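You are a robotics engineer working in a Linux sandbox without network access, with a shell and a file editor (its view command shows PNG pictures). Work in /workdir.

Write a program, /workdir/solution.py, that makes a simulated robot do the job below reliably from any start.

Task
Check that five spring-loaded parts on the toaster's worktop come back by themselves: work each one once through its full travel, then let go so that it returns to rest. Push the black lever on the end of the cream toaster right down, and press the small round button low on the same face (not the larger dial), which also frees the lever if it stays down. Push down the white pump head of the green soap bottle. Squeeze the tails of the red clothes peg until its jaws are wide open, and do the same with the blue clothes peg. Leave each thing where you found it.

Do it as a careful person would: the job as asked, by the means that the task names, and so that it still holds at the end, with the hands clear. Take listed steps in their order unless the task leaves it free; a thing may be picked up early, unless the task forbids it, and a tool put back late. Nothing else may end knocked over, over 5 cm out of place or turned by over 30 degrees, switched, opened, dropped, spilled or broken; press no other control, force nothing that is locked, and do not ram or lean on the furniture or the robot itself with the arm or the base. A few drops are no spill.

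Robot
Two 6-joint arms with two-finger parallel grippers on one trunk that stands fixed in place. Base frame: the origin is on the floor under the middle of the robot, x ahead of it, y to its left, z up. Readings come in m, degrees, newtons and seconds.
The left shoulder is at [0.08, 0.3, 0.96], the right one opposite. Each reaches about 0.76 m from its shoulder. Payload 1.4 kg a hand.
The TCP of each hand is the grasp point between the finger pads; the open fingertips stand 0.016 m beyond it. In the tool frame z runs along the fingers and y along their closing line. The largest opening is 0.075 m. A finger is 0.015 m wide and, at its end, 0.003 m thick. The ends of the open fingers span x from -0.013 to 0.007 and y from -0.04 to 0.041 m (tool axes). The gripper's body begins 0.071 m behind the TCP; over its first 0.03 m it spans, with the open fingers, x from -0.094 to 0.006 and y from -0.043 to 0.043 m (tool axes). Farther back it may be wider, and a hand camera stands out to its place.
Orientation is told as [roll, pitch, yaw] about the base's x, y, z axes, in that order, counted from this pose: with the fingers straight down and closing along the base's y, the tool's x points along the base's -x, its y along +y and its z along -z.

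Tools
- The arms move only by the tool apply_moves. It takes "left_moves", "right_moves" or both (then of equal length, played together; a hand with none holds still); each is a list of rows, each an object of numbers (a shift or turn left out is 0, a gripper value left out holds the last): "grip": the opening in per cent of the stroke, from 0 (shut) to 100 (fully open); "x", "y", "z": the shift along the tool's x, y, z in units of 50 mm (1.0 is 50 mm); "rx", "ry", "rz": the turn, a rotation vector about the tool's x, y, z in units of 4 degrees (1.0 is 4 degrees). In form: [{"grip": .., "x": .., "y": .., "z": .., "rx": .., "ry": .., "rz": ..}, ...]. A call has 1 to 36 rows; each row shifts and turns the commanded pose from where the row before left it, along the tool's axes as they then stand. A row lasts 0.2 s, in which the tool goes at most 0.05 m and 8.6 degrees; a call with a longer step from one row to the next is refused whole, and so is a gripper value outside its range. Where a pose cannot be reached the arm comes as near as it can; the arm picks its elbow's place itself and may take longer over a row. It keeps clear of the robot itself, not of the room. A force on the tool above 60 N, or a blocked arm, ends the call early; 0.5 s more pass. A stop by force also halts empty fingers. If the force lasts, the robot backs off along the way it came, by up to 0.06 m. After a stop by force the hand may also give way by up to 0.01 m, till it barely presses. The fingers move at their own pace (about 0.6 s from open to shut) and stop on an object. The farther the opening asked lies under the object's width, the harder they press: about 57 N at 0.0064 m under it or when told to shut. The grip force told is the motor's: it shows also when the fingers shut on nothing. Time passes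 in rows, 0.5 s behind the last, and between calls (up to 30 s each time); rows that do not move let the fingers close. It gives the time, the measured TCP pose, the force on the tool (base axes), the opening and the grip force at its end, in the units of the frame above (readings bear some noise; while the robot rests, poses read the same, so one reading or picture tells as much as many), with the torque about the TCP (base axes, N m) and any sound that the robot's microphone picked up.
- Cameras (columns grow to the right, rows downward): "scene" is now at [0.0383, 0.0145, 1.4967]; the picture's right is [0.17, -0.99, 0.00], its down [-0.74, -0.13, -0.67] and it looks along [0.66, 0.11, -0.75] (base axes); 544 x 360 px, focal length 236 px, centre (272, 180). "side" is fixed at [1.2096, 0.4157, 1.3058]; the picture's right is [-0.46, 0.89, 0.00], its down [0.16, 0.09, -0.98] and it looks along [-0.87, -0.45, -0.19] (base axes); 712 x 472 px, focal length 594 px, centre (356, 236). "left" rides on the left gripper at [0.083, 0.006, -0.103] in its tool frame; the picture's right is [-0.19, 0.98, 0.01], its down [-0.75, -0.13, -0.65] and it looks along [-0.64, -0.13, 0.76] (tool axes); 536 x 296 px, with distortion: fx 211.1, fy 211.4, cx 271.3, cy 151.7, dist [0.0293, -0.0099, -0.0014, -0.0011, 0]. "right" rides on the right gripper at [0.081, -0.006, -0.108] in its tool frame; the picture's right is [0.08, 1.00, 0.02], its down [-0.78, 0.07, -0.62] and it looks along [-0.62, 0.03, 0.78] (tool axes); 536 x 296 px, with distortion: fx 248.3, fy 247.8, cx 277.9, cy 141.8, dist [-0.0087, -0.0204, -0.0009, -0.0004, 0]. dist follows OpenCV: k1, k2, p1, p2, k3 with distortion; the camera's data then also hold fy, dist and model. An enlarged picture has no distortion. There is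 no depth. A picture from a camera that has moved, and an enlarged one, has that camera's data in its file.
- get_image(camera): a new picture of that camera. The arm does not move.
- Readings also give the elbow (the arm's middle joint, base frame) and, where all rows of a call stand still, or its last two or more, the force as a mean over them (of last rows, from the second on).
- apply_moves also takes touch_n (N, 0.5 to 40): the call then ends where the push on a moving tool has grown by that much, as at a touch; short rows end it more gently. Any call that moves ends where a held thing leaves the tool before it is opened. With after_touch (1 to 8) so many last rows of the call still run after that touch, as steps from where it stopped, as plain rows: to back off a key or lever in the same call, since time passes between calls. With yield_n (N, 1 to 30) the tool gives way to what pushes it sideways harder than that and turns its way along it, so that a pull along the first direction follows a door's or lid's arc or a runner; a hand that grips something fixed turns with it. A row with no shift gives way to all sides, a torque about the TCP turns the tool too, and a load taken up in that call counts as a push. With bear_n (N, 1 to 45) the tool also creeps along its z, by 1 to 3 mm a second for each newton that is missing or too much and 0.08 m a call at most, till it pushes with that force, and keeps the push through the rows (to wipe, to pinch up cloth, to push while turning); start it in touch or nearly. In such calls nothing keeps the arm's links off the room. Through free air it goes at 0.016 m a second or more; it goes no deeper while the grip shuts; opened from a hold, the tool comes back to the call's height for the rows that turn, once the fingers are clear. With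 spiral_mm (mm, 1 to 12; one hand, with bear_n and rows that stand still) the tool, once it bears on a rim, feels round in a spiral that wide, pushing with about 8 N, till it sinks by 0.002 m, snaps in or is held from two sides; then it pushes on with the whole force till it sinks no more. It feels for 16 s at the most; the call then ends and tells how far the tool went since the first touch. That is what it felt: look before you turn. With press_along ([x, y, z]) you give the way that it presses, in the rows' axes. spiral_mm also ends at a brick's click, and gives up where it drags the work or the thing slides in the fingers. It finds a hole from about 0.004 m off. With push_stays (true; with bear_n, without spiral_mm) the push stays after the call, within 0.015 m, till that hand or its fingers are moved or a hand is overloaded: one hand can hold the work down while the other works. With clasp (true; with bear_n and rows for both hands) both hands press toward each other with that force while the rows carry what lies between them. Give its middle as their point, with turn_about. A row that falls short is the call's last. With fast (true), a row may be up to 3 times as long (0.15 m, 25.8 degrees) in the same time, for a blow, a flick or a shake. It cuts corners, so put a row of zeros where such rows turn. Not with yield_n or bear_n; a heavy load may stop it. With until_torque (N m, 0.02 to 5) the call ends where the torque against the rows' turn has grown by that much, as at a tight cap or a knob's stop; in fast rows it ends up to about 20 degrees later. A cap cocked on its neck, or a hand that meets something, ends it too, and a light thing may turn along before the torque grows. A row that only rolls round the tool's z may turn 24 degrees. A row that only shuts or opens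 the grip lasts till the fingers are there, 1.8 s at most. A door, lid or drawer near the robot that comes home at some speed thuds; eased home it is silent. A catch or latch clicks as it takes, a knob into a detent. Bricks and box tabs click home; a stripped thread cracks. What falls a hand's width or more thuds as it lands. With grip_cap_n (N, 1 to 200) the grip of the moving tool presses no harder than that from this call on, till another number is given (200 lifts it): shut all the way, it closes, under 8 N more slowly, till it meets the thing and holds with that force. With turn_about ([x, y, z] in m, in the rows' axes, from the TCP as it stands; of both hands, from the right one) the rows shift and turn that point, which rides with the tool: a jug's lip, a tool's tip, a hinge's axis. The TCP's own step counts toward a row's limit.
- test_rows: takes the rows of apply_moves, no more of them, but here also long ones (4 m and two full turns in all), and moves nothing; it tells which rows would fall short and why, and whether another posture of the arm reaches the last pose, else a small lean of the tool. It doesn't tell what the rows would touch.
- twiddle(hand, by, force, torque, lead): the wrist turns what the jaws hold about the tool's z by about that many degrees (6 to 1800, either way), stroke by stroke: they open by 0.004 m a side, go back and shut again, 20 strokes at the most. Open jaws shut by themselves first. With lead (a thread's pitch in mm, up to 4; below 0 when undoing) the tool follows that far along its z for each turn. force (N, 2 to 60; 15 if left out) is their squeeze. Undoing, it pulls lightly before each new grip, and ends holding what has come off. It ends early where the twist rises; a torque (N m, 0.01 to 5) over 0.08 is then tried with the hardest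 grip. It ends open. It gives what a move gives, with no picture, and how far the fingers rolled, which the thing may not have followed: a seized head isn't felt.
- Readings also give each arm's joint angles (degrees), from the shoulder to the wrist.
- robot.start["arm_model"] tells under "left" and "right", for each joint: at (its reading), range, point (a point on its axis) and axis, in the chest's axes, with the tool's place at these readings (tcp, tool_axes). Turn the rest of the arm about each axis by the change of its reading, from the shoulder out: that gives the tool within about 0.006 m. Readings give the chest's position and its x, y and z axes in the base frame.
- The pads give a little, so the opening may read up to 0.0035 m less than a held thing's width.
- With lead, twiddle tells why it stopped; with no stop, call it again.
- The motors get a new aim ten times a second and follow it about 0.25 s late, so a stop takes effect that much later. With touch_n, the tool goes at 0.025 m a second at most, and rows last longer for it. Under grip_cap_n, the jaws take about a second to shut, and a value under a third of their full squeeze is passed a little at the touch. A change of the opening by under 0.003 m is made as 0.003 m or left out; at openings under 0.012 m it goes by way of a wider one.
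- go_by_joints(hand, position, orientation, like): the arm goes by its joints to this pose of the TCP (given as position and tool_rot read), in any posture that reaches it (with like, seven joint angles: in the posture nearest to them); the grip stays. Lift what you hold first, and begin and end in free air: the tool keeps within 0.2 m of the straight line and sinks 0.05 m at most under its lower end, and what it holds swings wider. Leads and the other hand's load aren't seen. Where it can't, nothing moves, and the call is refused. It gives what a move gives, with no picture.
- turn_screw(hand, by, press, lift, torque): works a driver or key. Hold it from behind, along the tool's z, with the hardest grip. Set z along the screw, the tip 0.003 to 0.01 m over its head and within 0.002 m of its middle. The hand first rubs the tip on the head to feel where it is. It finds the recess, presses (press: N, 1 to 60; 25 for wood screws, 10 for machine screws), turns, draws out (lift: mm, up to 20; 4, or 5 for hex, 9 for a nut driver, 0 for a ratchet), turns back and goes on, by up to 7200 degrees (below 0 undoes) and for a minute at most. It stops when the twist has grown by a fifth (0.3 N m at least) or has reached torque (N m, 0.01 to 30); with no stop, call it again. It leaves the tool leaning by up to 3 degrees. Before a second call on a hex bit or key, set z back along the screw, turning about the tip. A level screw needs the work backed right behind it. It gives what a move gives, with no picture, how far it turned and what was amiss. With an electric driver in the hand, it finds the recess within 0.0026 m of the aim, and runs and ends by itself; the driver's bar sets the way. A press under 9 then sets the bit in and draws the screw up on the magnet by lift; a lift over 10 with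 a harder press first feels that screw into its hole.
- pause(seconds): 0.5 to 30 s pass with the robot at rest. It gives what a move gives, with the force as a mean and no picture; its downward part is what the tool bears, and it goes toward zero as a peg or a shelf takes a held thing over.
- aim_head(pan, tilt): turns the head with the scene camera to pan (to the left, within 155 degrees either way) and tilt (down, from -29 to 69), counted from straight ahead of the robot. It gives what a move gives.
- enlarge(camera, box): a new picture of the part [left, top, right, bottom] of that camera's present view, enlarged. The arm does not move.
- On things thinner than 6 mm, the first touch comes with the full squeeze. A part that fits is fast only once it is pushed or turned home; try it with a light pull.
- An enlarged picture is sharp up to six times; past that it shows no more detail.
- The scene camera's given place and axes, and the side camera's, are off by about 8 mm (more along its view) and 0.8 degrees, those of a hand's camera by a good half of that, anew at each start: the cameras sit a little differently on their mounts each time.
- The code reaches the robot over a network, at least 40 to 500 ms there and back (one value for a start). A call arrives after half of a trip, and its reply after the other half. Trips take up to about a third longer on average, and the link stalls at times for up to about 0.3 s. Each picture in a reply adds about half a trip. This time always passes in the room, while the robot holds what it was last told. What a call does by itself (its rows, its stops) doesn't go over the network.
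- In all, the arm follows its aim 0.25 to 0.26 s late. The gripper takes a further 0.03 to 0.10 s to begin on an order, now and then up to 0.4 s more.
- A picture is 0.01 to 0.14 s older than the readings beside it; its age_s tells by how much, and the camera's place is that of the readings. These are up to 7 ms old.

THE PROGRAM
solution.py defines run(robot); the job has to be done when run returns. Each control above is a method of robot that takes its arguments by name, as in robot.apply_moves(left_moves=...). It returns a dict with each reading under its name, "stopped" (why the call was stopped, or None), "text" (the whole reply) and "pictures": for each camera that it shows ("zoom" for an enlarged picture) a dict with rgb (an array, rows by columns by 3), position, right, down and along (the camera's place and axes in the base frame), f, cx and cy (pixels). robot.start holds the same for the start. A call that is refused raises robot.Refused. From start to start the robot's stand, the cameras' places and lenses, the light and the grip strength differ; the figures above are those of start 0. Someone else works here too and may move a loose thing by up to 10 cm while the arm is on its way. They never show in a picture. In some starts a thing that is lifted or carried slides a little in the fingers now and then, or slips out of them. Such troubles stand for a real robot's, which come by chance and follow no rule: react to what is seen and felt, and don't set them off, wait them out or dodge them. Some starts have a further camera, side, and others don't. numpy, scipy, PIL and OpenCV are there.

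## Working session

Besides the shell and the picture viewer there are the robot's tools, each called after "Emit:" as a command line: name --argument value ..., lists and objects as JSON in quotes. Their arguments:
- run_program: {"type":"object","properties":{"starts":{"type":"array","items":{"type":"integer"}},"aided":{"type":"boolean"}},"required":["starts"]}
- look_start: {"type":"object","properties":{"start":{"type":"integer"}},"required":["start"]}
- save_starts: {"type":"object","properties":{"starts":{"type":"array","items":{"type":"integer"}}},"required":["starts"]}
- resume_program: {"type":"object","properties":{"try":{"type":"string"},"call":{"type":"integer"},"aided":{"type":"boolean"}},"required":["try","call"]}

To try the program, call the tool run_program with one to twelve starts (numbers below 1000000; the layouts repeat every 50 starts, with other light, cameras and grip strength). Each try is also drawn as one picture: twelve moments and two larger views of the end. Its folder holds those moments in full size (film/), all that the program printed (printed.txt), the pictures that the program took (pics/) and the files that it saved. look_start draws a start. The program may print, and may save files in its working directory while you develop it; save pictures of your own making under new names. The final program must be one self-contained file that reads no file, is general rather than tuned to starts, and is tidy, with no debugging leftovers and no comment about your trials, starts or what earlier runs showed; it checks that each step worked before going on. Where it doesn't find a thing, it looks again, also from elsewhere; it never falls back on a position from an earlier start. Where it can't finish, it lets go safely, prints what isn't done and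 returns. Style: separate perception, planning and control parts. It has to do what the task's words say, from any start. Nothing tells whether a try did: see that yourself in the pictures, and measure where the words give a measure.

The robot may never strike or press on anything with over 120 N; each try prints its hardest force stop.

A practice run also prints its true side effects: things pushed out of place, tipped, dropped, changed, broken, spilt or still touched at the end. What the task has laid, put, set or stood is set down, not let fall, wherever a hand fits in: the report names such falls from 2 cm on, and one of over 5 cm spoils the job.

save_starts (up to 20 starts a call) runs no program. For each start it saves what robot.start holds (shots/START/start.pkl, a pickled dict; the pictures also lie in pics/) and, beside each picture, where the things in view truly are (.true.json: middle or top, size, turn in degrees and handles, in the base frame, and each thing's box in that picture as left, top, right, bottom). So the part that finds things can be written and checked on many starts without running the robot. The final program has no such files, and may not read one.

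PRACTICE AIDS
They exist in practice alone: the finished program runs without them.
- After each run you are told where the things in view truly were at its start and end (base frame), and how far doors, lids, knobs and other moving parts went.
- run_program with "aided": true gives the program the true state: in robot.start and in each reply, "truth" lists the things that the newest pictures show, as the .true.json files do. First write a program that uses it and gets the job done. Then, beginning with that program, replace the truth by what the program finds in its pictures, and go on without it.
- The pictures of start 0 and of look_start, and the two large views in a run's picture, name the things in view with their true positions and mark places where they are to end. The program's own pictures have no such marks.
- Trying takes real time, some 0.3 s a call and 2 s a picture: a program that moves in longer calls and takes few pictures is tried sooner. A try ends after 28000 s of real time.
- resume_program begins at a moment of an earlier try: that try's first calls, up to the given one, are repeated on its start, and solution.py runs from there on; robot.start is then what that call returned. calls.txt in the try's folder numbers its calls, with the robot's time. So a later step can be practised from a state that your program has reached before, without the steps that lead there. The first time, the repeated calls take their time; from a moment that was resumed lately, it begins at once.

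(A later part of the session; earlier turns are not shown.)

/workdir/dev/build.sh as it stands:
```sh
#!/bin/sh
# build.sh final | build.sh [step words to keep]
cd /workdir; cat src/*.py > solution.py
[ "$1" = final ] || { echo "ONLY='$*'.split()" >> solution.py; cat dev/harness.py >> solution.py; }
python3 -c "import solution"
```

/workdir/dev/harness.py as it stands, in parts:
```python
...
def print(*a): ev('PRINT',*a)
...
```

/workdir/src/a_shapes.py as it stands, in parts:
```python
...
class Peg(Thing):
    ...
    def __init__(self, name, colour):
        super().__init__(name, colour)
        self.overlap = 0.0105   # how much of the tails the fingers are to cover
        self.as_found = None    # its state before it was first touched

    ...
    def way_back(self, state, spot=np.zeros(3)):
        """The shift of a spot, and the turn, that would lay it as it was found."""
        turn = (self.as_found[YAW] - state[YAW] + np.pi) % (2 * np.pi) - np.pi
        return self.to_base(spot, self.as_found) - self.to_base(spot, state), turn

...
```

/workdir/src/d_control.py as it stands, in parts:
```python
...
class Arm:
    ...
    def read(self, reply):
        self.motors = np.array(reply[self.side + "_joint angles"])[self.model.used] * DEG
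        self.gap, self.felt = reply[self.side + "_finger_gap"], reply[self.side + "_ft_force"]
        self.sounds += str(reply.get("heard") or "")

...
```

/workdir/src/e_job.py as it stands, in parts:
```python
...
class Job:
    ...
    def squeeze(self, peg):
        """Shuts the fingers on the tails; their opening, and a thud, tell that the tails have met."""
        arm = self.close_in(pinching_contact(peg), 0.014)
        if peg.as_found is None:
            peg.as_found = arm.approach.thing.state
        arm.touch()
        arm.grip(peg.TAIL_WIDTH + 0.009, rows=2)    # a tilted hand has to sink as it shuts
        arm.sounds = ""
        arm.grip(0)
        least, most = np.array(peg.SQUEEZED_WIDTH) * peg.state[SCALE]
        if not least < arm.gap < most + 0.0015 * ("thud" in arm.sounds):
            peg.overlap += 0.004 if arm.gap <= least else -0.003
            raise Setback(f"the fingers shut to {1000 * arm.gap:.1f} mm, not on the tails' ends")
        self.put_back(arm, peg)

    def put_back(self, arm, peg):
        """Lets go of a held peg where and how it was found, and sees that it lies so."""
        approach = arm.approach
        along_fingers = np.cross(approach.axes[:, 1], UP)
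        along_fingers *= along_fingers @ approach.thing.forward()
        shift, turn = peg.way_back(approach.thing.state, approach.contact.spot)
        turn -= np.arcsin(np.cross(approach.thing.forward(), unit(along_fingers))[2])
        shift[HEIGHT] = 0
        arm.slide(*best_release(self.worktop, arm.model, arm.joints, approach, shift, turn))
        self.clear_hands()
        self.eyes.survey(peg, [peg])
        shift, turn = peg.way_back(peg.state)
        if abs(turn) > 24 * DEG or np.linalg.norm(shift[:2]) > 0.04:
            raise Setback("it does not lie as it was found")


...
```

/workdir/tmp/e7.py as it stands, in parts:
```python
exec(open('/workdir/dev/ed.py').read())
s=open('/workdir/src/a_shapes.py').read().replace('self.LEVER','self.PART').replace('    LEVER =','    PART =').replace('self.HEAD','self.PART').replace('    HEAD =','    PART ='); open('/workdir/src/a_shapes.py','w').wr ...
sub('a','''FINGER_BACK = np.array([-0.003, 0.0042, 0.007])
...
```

View /workdir/tmp/m74.png

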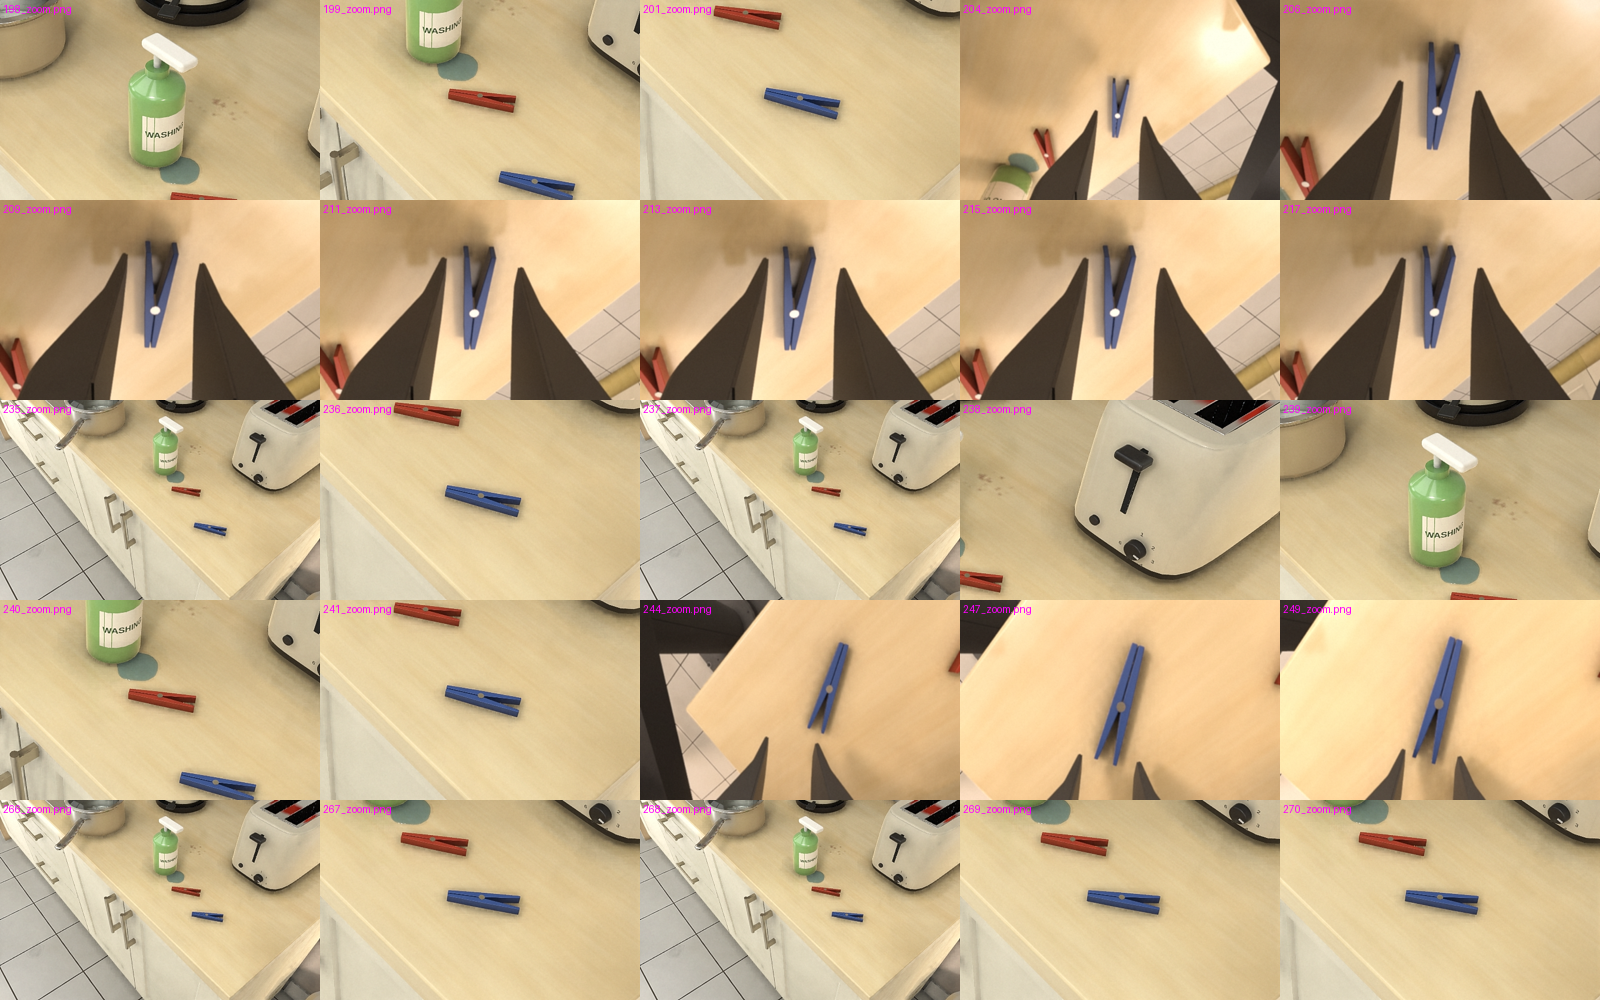

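```bash
cd /workdir && cat dev/first.py; echo ----; cat dev/replay.py; echo ----; cat dev/harness.py; echo ---; cat runs/070_start74/pics/204_zoom.json; ls runs/070_start74
```

```text
import pickle,glob,sys,numpy as np
sys.path.insert(0,'.')
import solution as S
out=[]
for pat in sys.argv[1:]:
  for d in sorted(glob.glob(f'runs/{pat}_*')):
    try: F,D,LK=pickle.load(open(d+'/fits.pkl','rb')); L=pickle.load(open(d+'/log.pkl','rb'))
    except Exception as e: continue
    M={s:S.ArmModel(L[0][2],s) for s in('left','right')}
    W=S.Worktop(); T={t.name:t for t in W.things}; row=[]
    for i,side,name,mot,off,gap,mount,st,tr,k,tp,spot in LK:
        if not k['rough'] or i not in F: continue
        met,_,_,g,n=F[i][0]; t=T[name]; m=M[side]
        if met<t.CRISP_SHARE: row.append('--'); continue
        def rel(x):
            p,R=m.pose(mot+x[6:]); return (t.to_base(spot,x[:6])-p)@R, R.T@S.rotation(S.UP,x[3])
        (a,Ra),(b,Rb)=rel(g),rel(n)
        sp=np.r_[0.01,0.01,0.007,1.5*S.DEG,1,1,S.Eyes.OFFSET_SPREAD]
        row.append(f"{name[0]}{1e3*np.linalg.norm(a-b):.0f}/{np.linalg.norm(S.rotation_vector(Ra@Rb.T))/S.DEG:.0f}/{np.linalg.norm((n-g)/sp):.1f}")
    print(d[5:],*row)
----
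exec(open('/workdir/dev/common.py').read())
class FR:
    def __init__(s,log): s.start=log[0][2]; s.log=log
    def enlarge(s,**k): return s.log[s.i][2]
def looks(n,name=None):
    """yields idx, job, arm, thing, kwargs, truth; state set as before that look"""
    log=getlog(n); F,D,L=pickle.load(open(rundir(n)+'/fits.pkl','rb')); r=FR(log); J=Job(r)
    ev=open(rundir(n)+'/events.txt').read().split('\n'); rough=set(); p=False
    for e in ev:
        w=e.split()
        if len(w)>1 and w[1]=='plan': p=True
        if len(w)>1 and w[1]=='look' and p: rough.add(int(w[0])); p=False
    for idx,side,nm,mot,off,gap,mount,st,tr,*more in L:
        if (name and name not in nm) or idx not in F: continue
        arm=[a for a in J.arms if a.side==side][0]; th=[t for t in J.worktop.things if t.name==nm][0]; r.i=idx
        g=F[idx][0][3]; arm.motors=mot; arm.offsets=g[6:12].copy(); arm.gap=gap; arm.model.mount=mount; th.state=g[:6].copy()
        k=more[0] if more else dict(rough=idx in rough,travels=tuple(f[3][5] for f in F[idx]) if len(F[idx])>1 else ())
        yield idx,J,arm,th,k,tr
ALL=[]
_f2=fit_outline
def fit_outline(*a,**k):
    r=_f2(*a,**k); ALL.append(CALLS[0]); return r
def redo(J,arm,th,k):
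    ALL.clear()
    import types; arm.approach=types.SimpleNamespace(thing=th)
    ok=J.eyes.look(arm,**k)
    return ok,max(ALL,key=lambda c:c[5][1])
def pic(J,c): return overlay(View(J.eyes.robot.enlarge()['pictures']['zoom']),c[1](c[5][0]),c[4])
----

# ==== development harness
import pickle, traceback, time as _time
np.set_printoptions(precision=4,suppress=True,linewidth=200)
EV=[]
def ev(*a): EV.append(f'{len(REC.log)-1:3d} '+' '.join(str(x) for x in a))
class Rec:
    def __init__(s,robot):
        s.r=robot; s.start=robot.start; s.Refused=robot.Refused; s.log=[('start',{},robot.start)]; s.truth={}; s.last=robot.start; s.note(robot.start)
    def note(s,r):
        for t in r.get('truth',[]):
            k=t['name']
            if k=='clothes peg':
                J=[j for j in r['truth'] if 'peg jaw' in j['name']] or [j for j in s.truth.values() if 'peg jaw' in j['name']]
                J=[j for j in J if np.linalg.norm(np.array(j['pivot'])-t['centre'])<.02]
                k=J[0]['name']+'b' if J else 'x'
            s.truth[k]=t
    def __getattr__(s,n):
        def f(**k):
            r=getattr(s.r,n)(**k); s.log.append((n,k,r)); s.note(r)
            if 'left_position' in r: s.last=r
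            if r.get('heard') or r['stopped']: ev('HEARD/STOP',r.get('heard'),r['stopped'])
            return r
        return f
def true_states(L):
    N={t['name']:t for t in L}; S={}
    if 'toaster' in N:
        t=N['toaster']; y=(t['yaw']+90)*DEG
        S['toaster']=np.r_[np.array(t['centre'][:2])-0.135*np.array([np.cos(y),np.sin(y)]),t['foot_top_z'][0],y,1,N['toaster lever']['now'] if 'toaster lever' in N else 0]
    if 'washing-up liquid pump' in N:
        t=N['washing-up liquid pump']; S['soap bottle']=np.r_[t['centre'][:2],t['foot_top_z'][0],(t['yaw']-90)*DEG,1,0]
    for nm,j in(('red peg','seventh clothes peg jaw'),('blue peg','ninth clothes peg jaw')):
        if j in N:
            c=[t for t in L if t['name']=='clothes peg' and np.linalg.norm(np.array(t['centre'])-N[j]['pivot'])<0.015]
            if c: S[nm]=np.r_[N[j]['pivot'],(c[0]['yaw']-90)*DEG,c[0]['size'][1]/0.072,N[j]['now']*DEG]
    return S
def vs(thing):
    t=true_states(list(REC.truth.values())).get(thing.name)
    if t is None or thing.state is None: return thing.state
    d=thing.state-t; d[3]=(d[3]+np.pi)%(2*np.pi)-np.pi
    return 'err',(d*[1e3,1e3,1e3,1/DEG,100,1e3]).round(1).tolist()
def nows():
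    return [REC.truth.get(k,{}).get('now') for k in('toaster lever','toaster cancel button','washing-up liquid pump head','seventh clothes peg jaw','ninth clothes peg jaw')]
def moved(name):
    a=[x for x in (true_states(r.get('truth',[])).get(name) for c,k,r in REC.log) if x is not None]
    return a and ((a[-1]-a[0])[:4]*[1e3,1e3,1e3,1/DEG]).round().astype(int).tolist()
FITS={}; DRIVES=[]
_fit=fit_outline
def fit_outline(tone,draw,guess,spread,reach,slack,hidden=None):
    r=_fit(tone,draw,guess,spread,reach,slack,hidden)
    FITS.setdefault(CUR[0],[]).append((r[1],draw(r[0]),None if hidden is None else np.packbits(hidden),guess,r[0])); return r
def wrap(cls,name,after):
    f=getattr(cls,name)
    def g(s,*a,**k):
        r=None
        try:
            r=f(s,*a,**k); return r
        finally: after(s,r,*a,**k)
    setattr(cls,name,g)
CUR=[0]
wrap(View,'__init__',lambda s,r,p:setattr(s,'idx',len(REC.log)-1))
wrap(View,'tone',lambda s,r,c:CUR.__setitem__(0,s.idx))
def mets(): return [round(float(f[0]),2) for f in FITS.get(len(REC.log)-1,[])][-6:]
def rel(arm): return arm.approach and ((arm.tip()-arm.approach.place())@rotation(UP,arm.approach.thing.state[YAW])*1e3).round(1).tolist()
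wrap(Eyes,'_confirm',lambda s,r,t,g:ev('head',t.name,mets(),vs(t)))
wrap(Eyes,'is_at_rest',lambda s,r,t:ev('rest',t.name,r,mets()))
wrap(Eyes,'check_mount',lambda s,r,a:ev('mount',a.side,mets(),a.model.mount[0]))
_lk=Eyes.look; LOOKS=[]
def look(s,a,rough=False,travel=None):
    t=a.approach.thing
    i=len(REC.log); LOOKS.append((i,a.side,t.name,a.motors.copy(),a.offsets.copy(),a.gap,a.model.mount,t.state.copy(),true_states(list(REC.truth.values())).get(t.name),dict(rough=rough,travel=travel),a.approach.tool_point,a.approach.contact.spot))
    try: return _lk(s,a,rough,travel)
    finally: ev('look',t.name,[round(float(f[0]),2) for f in FITS.get(i,[])],vs(t),'off',(a.offsets/DEG).round(1).tolist(),'rel',rel(a),'trav',round(t.state[5],4))
Eyes.look=look
wrap(Arm,'go',lambda s,r,p,*x,**k:ev('go',s.side,'miss',((s.tip()-p)*1e3).round(1).tolist(),'rel',rel(s)))
wrap(Arm,'bear',lambda s,r,p,f=0,*x,**k:ev('bear',round(float(f),1),'rel',rel(s),'F',REC.last[s.side+'_ft_force'],nows(),moved(s.approach.thing.name)))
wrap(Arm,'grip',lambda s,r,*x,**k:ev('grip',s.side,s.gap,REC.last[s.side+'_finger_force'],'rel',rel(s),nows(),s.approach and moved(s.approach.thing.name)))
_play=play
def play(moves):
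    try: _play(moves)
    finally:
        for s,rows in moves.items():
            if len(rows)==12 and s.approach and getattr(s,'strk',0): ev('bear stroke',s.side,round(float(s.force),1),'rel',rel(s),'F',REC.last[s.side+'_ft_force'],nows(),moved(s.approach.thing.name))
            s.strk=0
for _n in('up_stroke','down_stroke'): wrap(Arm,_n,lambda s,r,*a:setattr(s,'strk',1))
for _n in('lean_home','press_button','squeeze'): wrap(Job,_n,lambda s,r,t,_n=_n,**k:ev('DID',_n,getattr(t,'name',''),[(a.side[0],round(float(a.force),1),a.gap,rel(a)) for a in s.arms if a.approach],nows()))
wrap(Arm,'slide',lambda s,r,p,R:ev('grip slide rel',rel(s),'tipover',round(np.arcsin(R[2,1])/DEG),'askew',round(np.arcsin(R[:,1]@s.approach.thing.forward())/DEG),nows(),moved(s.approach.thing.name)))
_ba=best_approach
def best_approach(w,m,seed,c,*a,**k):
    r=_ba(w,m,seed,c,*a,**k)
    if r[1] is not None:
        R=r[1].axes; z=R[:,2]; h=np.arctan2(z[1],z[0]); l=np.arccos(np.clip(-z[2],-1,1)); ro=rotation_vector(hand_axes(h,l).T@R)[2]
        ev('plan',c.thing.name,round(r[0],1),np.round(np.array([h,l,ro])/DEG).astype(int).tolist(),'tipover',round(np.arcsin(R[2,1])/DEG),'askew',round(np.arcsin(R[:,1]@c.thing.forward())/DEG))
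    return r
_at=Job.attempt
Job.attempt=lambda s,name,*a: _at(s,name,*a) if not ONLY or any(k in name for k in ONLY) else True
_ji=Job.__init__
def _init(s,robot):
    global JOB
    JOB=s; _ji(s,robot)
Job.__init__=_init
_run=run; _print=print
def print(*a): ev('PRINT',*a)
def run(robot):
    global REC
    REC=Rec(robot)
    try: _run(REC)
    except Exception: ev(traceback.format_exc())
    finally:
        S0={}; S1=true_states(list(REC.truth.values()))
        for c,k,r in REC.log[::-1]: S0.update(true_states(r.get('truth',[])))
        ev('END t',REC.last['time_s'],'cpu',round(_time.process_time()),'moved',[(k[:4],int(1e3*np.linalg.norm((S1[k]-S0[k])[:3])),int(round((S1[k]-S0[k])[3]/DEG))) for k in S0])
        pickle.dump(REC.log,open('log.pkl','wb')); pickle.dump((FITS,DRIVES,LOOKS),open('fits.pkl','wb')); open('events.txt','w').write('\n'.join(EV)+'\n')
---
{"position": [0.407, -0.2411, 1.0816], "right": [-0.9804, 0.1879, -0.0593], "down": [0.0936, 0.7088, 0.6992], "along": [0.1734, 0.68, -0.7124], "f": 297.1, "cx": 256.0, "cy": 187.0, "age_s": 0.043}calls.txt
film
film.png
pics
printed.txt
solution.py
```

```bash
cd /workdir && cat > dev/drift.py <<'E'
import glob,re,sys,ast,numpy as np
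rows={}
for pat in sys.argv[1:]:
  for f in sorted(glob.glob(f'runs/{pat}_*/events.txt')):
    last=None;n=0
    for l in open(f):
        w=l.split()
        if len(w)>1 and w[1]=='look':
            m=re.search(r"look (.*?) \[.*?\] \('err', (\[.*?\])\) off (\[.*?\])",l)
            if m: last=(m[1],ast.literal_eval(m[2]),ast.literal_eval(m[3])); n+=1
        elif len(w)>1 and w[1] in('head',) and last:
            rows.setdefault(last[0].split()[-1],[]).append((np.hypot(*last[1][:2]),f[5:-11],n,last[1][:4],last[2])); last=None;n=0
for k,v in rows.items():
    v.sort(reverse=True); print(k,len(v),'median',np.median([x[0] for x in v]).round(1))
    for x in v[:8]: print('  ',round(x[0]),*x[1:])
E
python3 dev/drift.py '03?' '04[0-7]' '051'; sh dev/build.sh blue
```

```text
toaster 87 median 6.0
   14 035_start8 8 [13.1, 5.0, 7.7, -0.9] [0.3, -1.5, -0.9, -4.0, 0.9, 3.1]
   14 043_start13 8 [12.6, 4.9, 11.1, 1.0] [0.0, -0.6, -0.4, -6.6, 0.4, -1.3]
   13 035_start8 3 [12.1, 5.0, 10.5, -1.2] [0.4, -0.9, -0.4, -2.4, 0.9, 4.3]
   13 044_start3 6 [-2.9, 12.4, -4.0, 0.1] [1.2, 0.2, 0.7, -0.7, 0.1, -0.9]
   12 030_start4 8 [-11.6, 1.7, 1.6, -0.9] [-0.6, 0.2, 0.0, -1.4, -0.8, -3.9]
   12 043_start16 8 [10.9, 4.2, 2.2, -0.4] [0.2, -0.6, -0.1, -7.4, 0.7, -0.8]
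   11 043_start16 5 [10.4, 4.0, -1.0, -0.6] [0.3, 0.3, 0.7, -3.8, 1.1, 3.0]
   11 043_start18 4 [-10.6, -1.8, 8.6, -0.2] [-0.5, -0.6, -0.2, 3.1, -1.1, -0.7]
bottle 62 median 6.4
   18 039_start13 13 [16.8, 7.6, 9.9, -0.6] [0.5, -0.1, -0.3, -5.0, 1.8, 2.1]
   14 036_start5 9 [-12.8, -5.2, -6.7, 1.3] [0.1, 0.3, 0.6, 5.5, -1.0, -1.1]
   13 030_start5 9 [-11.8, -4.9, -6.7, 2.1] [0.1, 0.4, 0.6, 5.7, -0.7, -1.1]
   12 038_start1 4 [11.6, -2.8, -4.1, -0.6] [0.1, 0.3, 0.1, -1.4, -1.4, -2.4]
   12 037_start5 3 [-8.1, -8.4, -3.9, 1.9] [-0.1, 0.8, 1.0, 6.2, -0.6, -0.6]
   11 051_start54 5 [-7.6, -8.1, 0.5, 0.3] [-0.1, -1.1, -1.6, 3.7, -0.5, -0.5]
   11 051_start60 6 [9.0, 6.4, 8.6, -0.6] [-0.2, -1.7, -2.2, -1.1, -0.9, -3.4]
   11 030_start1 12 [10.7, -2.7, -4.7, -1.3] [0.1, -0.2, -0.3, -3.3, -2.1, -1.5]
peg 44 median 7.1
   38 030_start2 3 [35.7, 11.8, 1.5, 0.0] [-0.3, 0.1, 0.2, -8.4, 1.0, 0.0]
   20 030_start6 4 [19.7, 4.8, 14.0, -0.2] [0.1, -0.4, -0.1, -4.7, -0.2, -2.0]
   15 043_start51 3 [-11.2, -10.7, 3.2, -0.4] [-0.6, -0.3, 0.4, 3.6, -1.8, 1.9]
   15 030_start5 3 [-14.7, -4.7, -0.1, 0.4] [-0.2, 0.7, 0.9, 5.7, -0.5, 1.2]
   15 043_start16 4 [13.5, 5.7, 2.6, 1.4] [-0.0, -0.2, 0.8, -4.0, -2.1, 1.8]
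   14 043_start0 3 [-14.0, -3.5, 9.4, -0.8] [0.0, -0.5, 0.1, 3.9, -1.2, 1.4]
   14 035_start15 3 [-3.6, 13.8, 4.5, -0.7] [-0.3, 0.5, 0.2, -0.2, -4.2, -2.1]
   14 043_start18 7 [-3.4, 13.6, 3.5, -0.4] [0.7, -0.9, -0.5, 5.3, 3.9, -7.2]
```

Emit:
run_program --starts '[74]' --aided true

```text
start 74: the program ran to its end; ended at 76 s after 43 calls; force stops 0; side effects: none; picture: runs/071_start74/film.png
truly, at the start (base frame, m): toaster lever middle [0.663, -0.303, 1.033], slid to -0.0 (shut 0.0, open 0.076); toaster cancel button middle [0.617, -0.203, 0.945], slid to -0.0 (shut 0.0, open 0.002); washing-up liquid pump head middle [0.63, -0.02, 1.071], slid to -0.0 (shut 0.0, open 0.016); seventh clothes peg jaw middle [0.553, -0.062, 0.912], turned to -0.0 degrees (shut 0.0, open 16.0); ninth clothes peg jaw middle [0.433, -0.108, 0.912], turned to -0.0 degrees (shut 0.0, open 16.0); clothes peg middle [0.441, -0.112, 0.912], turned -16.0 degrees; toaster browning dial middle [0.569, -0.239, 0.945], turned to 100.0 degrees (shut 0.0, open 250.0); clothes peg middle [0.562, -0.065, 0.912], turned -12.0 degrees; toaster middle [0.683, -0.327, 1.002], turned -140.0 degrees; washing-up liquid pump middle [0.643, -0.009, 0.974], turned -49.0 degrees
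truly, at the end (base frame, m): toaster lever middle [0.663, -0.303, 1.033], slid to -0.0 (shut 0.0, open 0.076); toaster cancel button middle [0.617, -0.203, 0.945], slid to -0.0 (shut 0.0, open 0.002); washing-up liquid pump head middle [0.63, -0.02, 1.071], slid to -0.0 (shut 0.0, open 0.016); seventh clothes peg jaw middle [0.553, -0.062, 0.912], turned to -0.0 degrees (shut 0.0, open 16.0); ninth clothes peg jaw middle [0.432, -0.108, 0.912], turned to -0.0 degrees (shut 0.0, open 16.0); toaster browning dial middle [0.569, -0.239, 0.945], turned to 100.0 degrees (shut 0.0, open 250.0); clothes peg middle [0.44, -0.112, 0.912], turned -16.0 degrees; toaster middle [0.683, -0.327, 1.002], turned -140.0 degrees; clothes peg middle [0.562, -0.065, 0.912], turned -12.0 degrees
truly, parts that move: toaster lever slides from 0 (shut) to 76 (open) mm: -0 at the start, -0 to -0 on the way, -0 at the end; toaster cancel button slides from 0 (shut) to 2 (open) mm: -0 at the start, -0 to -0 on the way, -0 at the end; washing-up liquid pump head slides from 0 (shut) to 16 (open) mm: -0 at the start, -0 to -0 on the way, -0 at the end; seventh clothes peg jaw turns from 0 (shut) to 16 (open) degrees: -0 at the start, -0 to -0 on the way, -0 at the end; ninth clothes peg jaw turns from 0 (shut) to 16 (open) degrees: -0 at the start, -0 to 16 on the way, -0 at the end; toaster browning dial turns from 0 (shut) to 250 (open) degrees: 100 at the start, 100 to 100 on the way, 100 at the end; baking cupboard right door turns from 0 (shut) to 100 (open) degrees: 0 at the start, 0 to 0 on the way, 0 at the end
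```

```bash
cd /workdir && cat runs/071_start74/events.txt | cut -c1-200; grep -n "peg" runs/030_start2/events.txt | cut -c1-200 | tail -30
```

```text
  3 grip left 0.0751 0.0 rel None [-0.0, -0.0, -0.0, -0.0, -0.0] None
  4 mount left [0.85, 0.86, 0.86] [ 0.0774  0.0117 -0.1046]
  7 grip right 0.0751 0.0 rel None [-0.0, -0.0, -0.0, -0.0, -0.0] None
  8 mount right [0.96, 0.97, 0.97] [ 0.0808 -0.0101 -0.1071]
 12 head toaster [0.98] ('err', [-4.8, -2.7, -7.6, -0.5, 0.0, 0.0])
 13 head soap bottle [0.9] ('err', [3.2, -2.8, -10.4, -0.7, 0.0, 0.0])
 14 head red peg [1.0, 1.0, 0.59, 0.6] ('err', [-1.2, -1.0, -7.6, -1.0, 0.5, 0.0])
 15 head blue peg [1.0, 1.0, 0.53, 0.53] ('err', [-1.3, 1.0, -7.6, -0.4, 0.0, 0.0])
 15 plan blue peg 3.3 [-97, 44, 6] tipover 4 askew -5
 15 plan blue peg 0.4 [74, 8, 0] tipover 0 askew 0
 16 grip right 0.0371 0.0 rel None [-0.0, -0.0, -0.0, -0.0, -0.0] None
 18 look blue peg [0.98] ('err', [8.3, 12.4, -1.2, -0.1, 0.0, 0.0]) off [-0.3, 0.0, 0.3, -1.2, -0.2, 0.5] rel [13.2, -2.4, 62.7] trav 0.0
 19 go right miss [-0.8, -0.2, -3.1] rel [0.4, -0.7, 26.9]
 20 look blue peg [0.95] ('err', [6.3, 7.9, -0.0, -0.0, 0.0, 0.0]) off [-0.2, 0.3, 0.4, -1.5, 0.2, 0.7] rel [-4.8, 0.7, 23.5] trav 0.0
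 21 go right miss [0.3, 0.7, -2.4] rel [-0.7, 0.1, 11.6]
 22 look blue peg [0.96] ('err', [3.0, 3.7, -0.9, -0.1, 0.0, 0.0]) off [-0.1, 0.5, 0.4, -0.7, 0.3, 0.6] rel [-3.4, -1.0, 10.9] trav 0.0
 23 go right miss [0.1, 0.1, -2.5] rel [-1.2, -0.2, 10.6]
 24 look blue peg [0.95] ('err', [0.7, 3.5, -1.7, -0.2, 0.0, 0.0]) off [-0.1, 0.5, 0.4, -0.3, 0.1, 0.6] rel [-0.9, 0.3, 11.2] trav 0.0
 25 bear 0.0 rel [0.4, -0.6, 5.7] F [4.4, 3.1, 0.8] [-0.0, -0.0, -0.0, -0.0, -0.0] [0, 0, 0, 0]
 26 bear 0.0 rel [0.3, -0.6, -0.0] F [4.5, 3.0, 0.9] [-0.0, -0.0, -0.0, -0.0, -0.0] [0, 0, 0, 0]
 27 bear 0.0 rel [0.0, -0.9, -0.7] F [4.0, 2.1, 2.4] [-0.0, -0.0, -0.0, -0.0, -0.0] [0, 0, 0, 0]
 28 bear 0.0 rel [0.0, -0.8, -1.3] F [3.2, 2.6, 5.5] [-0.0, -0.0, -0.0, -0.0, -0.0] [0, 0, 0, 0]
 29 bear 0.0 rel [-0.3, -0.5, -1.7] F [0.5, 1.0, 7.2] [-0.0, -0.0, -0.0, -0.0, -0.0] [0, 0, 0, 0]
 30 bear 2.5 rel [0.1, -1.5, -1.8] F [-4.3, -1.8, 1.7] [-0.0, -0.0, -0.0, -0.0, -0.0] [0, 0, 0, 0]
 31 grip right 0.0259 0.1 rel [-0.5, -0.3, -1.6] [-0.0, -0.0, -0.0, -0.0, -0.0] [0, 0, 0, 0]
 32 HEARD/STOP thud None
 32 grip right 0.0076 49.7 rel [-0.8, 0.6, -1.4] [-0.0, -0.0, -0.0, -0.0, 16.0] [1, 1, 0, -7]
 33 grip slide rel [-1.1, 0.5, -0.3] tipover 0 askew 0 [-0.0, -0.0, -0.0, -0.0, 16.0] [1, 2, 0, -7]
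 34 grip right 0.0367 0.1 rel [-2.0, 1.5, 0.6] [-0.0, -0.0, -0.0, -0.0, -0.0] [-1, 1, 0, 0]
 35 go right miss [-0.2, -0.9, 0.6] rel [-1.1, 1.6, 22.6]
 38 mount right [] [ 0.0808 -0.0101 -0.1071]
 40 head blue peg [1.0, 1.0, 0.52, 0.52] ('err', [-0.9, 0.3, -7.6, -1.0, 0.1, 0.0])
 40 DID squeeze blue peg [] [-0.0, -0.0, -0.0, -0.0, -0.0]
 42 head blue peg [1.0, 1.0, 0.52, 0.52] ('err', [-0.9, 0.3, -7.6, -1.0, 0.0, 0.0])
 43 rest blue peg True [0.51, 0.51, 0.56, 0.58, 0.89, 0.95]
 43 PRINT All five parts came back.
 43 END t 70.3 cpu 8 moved [('toas', 0, 0), ('red ', 0, 0), ('blue', 1, 0), ('soap', 0, 0)]
7: 14 head red peg [1.0, 1.0, 0.49, 0.52] ('err', [14.6, -2.1, -12.3, -1.0, -0.9, 0.0])
8: 15 head blue peg [1.0, 1.0, 0.44, 0.46] ('err', [12.7, -1.2, -12.3, -0.5, -1.8, 0.0])
44: 52 head red peg [1.0, 1.0, 0.48, 0.52] ('err', [15.0, -2.0, -12.9, -1.0, -0.8, 0.0])
45: 53 head blue peg [1.0, 0.99, 0.48, 0.45] ('err', [13.0, -1.3, -12.9, -0.5, -1.7, 0.0])
80: 89 head red peg [1.0, 1.0, 0.48, 0.52] ('err', [14.7, -2.1, -12.4, -1.0, -0.9, 0.0])
81: 90 head blue peg [1.0, 0.99, 0.49, 0.46] ('err', [12.8, -1.2, -12.4, -0.5, -1.8, 0.0])
118:129 head red peg [1.0, 1.0, 0.48, 0.52] ('err', [14.6, -2.1, -12.4, -1.0, -0.9, 0.0])
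119:130 head blue peg [1.0, 0.99, 0.48, 0.45] ('err', [12.8, -1.2, -12.4, -0.5, -1.8, 0.0])
120:130 plan red peg 1.5 [-66, 28, 8] tipover 4 askew 0
121:130 plan red peg 2.9 [68, 14, 146] tipover 8 askew 5
123:133 look red peg [0.99] ('err', [4.0, -4.5, -8.2, -0.8, -0.9, 0.0]) off [-0.5, 1.6, 0.6, 0.2, 0.9, 1.9] rel [-26.3, -2.6, 60.3] trav 0.0
125:135 look red peg [0.99] ('err', [3.3, -3.6, -8.3, -0.8, -0.9, 0.0]) off [-0.4, 1.6, 0.6, 0.1, 1.1, 1.8] rel [2.3, 2.8, 31.2] trav 0.0
127:137 look red peg [0.98] ('err', [1.8, -2.5, -8.3, -0.8, -0.9, 0.0]) off [-0.4, 1.7, 0.6, 0.2, 1.3, 1.8] rel [-0.5, 1.3, 7.2] trav 0.0
139:152 head red peg [1.0, 1.0, 0.47, 0.52] ('err', [15.1, -1.7, -12.4, -0.4, -0.9, 0.0])
140:152 DID squeeze red peg None [] [-0.0, -0.0, -0.0, -0.0, -0.0]
141:154 head red peg [1.0, 1.0, 0.5, 0.52] ('err', [15.1, -1.7, -12.4, -0.4, -0.9, 0.0])
142:155 rest red peg True [0.47, 0.47, 0.55, 0.52, 0.71, 0.94]
145:159 head red peg [1.0, 1.0, 0.48, 0.51] ('err', [15.1, -1.7, -12.4, -0.4, -0.9, 0.0])
146:160 head blue peg [1.0, 0.99, 0.48, 0.45] ('err', [12.7, -1.2, -12.4, -0.5, -1.7, 0.0])
147:160 plan blue peg 1.8 [-74, 36, 7] tipover 4 askew 0
148:160 plan blue peg 0.4 [101, 4, 0] tipover 0 askew 0
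150:163 look blue peg [1.0] ('err', [24.5, 11.5, 0.3, -0.0, -1.7, 0.0]) off [-0.5, 0.8, 0.5, -5.6, -1.1, 0.2] rel [26.1, 0.6, 54.2] trav 0.0
152:165 look blue peg [0.93] ('err', [30.1, 12.7, 1.3, 0.0, -1.7, 0.0]) off [-0.4, 0.4, 0.3, -7.1, -0.3, 0.1] rel [1.3, 0.4, 33.5] trav 0.0
154:167 look blue peg [0.84] ('err', [35.7, 11.8, 1.5, 0.0, -1.7, 0.0]) off [-0.3, 0.1, 0.2, -8.4, 1.0, 0.0] rel [-1.3, 0.2, 14.0] trav 0.0
169:184 head blue peg [1.0, 1.0, 0.5, 0.46] ('err', [12.8, -1.1, -12.4, -1.2, -1.5, 0.0])
170:184 DID squeeze blue peg None [] [-0.0, -0.0, -0.0, -0.0, -0.0]
171:186 head blue peg [1.0, 1.0, 0.49, 0.46] ('err', [12.8, -1.1, -12.4, -1.2, -1.5, 0.0])
172:187 rest blue peg True [0.44, 0.44, 0.5, 0.38, 0.78, 0.87]
```

```bash
cd /workdir && python3 - <<'E'
import re
p='src/e_job.py'; s=open(p).read()
s=s.replace("peg.as_found = arm.approach.thing.state","peg.as_found = peg.state")
s=s.replace("shift, turn = peg.way_back(approach.thing.state, approach.contact.spot)","shift, turn = peg.way_back(peg.state, approach.contact.spot)")
open(p,'w').write(s)
p='src/a_shapes.py'; s=open(p).read()
s=s.replace("# its state before it was first touched","# its state as the head camera last saw it untouched")
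open(p,'w').write(s)
E
diff -r src src_v10; sh dev/build.sh
```

```text
diff -r src/a_shapes.py src_v10/a_shapes.py
204c204
<         self.as_found = None    # its state as the head camera last saw it untouched
---
>         self.as_found = None    # its state before it was first touched
diff -r src/e_job.py src_v10/e_job.py
163c163
<             peg.as_found = peg.state
---
>             peg.as_found = arm.approach.thing.state
179c179
<         shift, turn = peg.way_back(peg.state, approach.contact.spot)
---
>         shift, turn = peg.way_back(approach.thing.state, approach.contact.spot)
```

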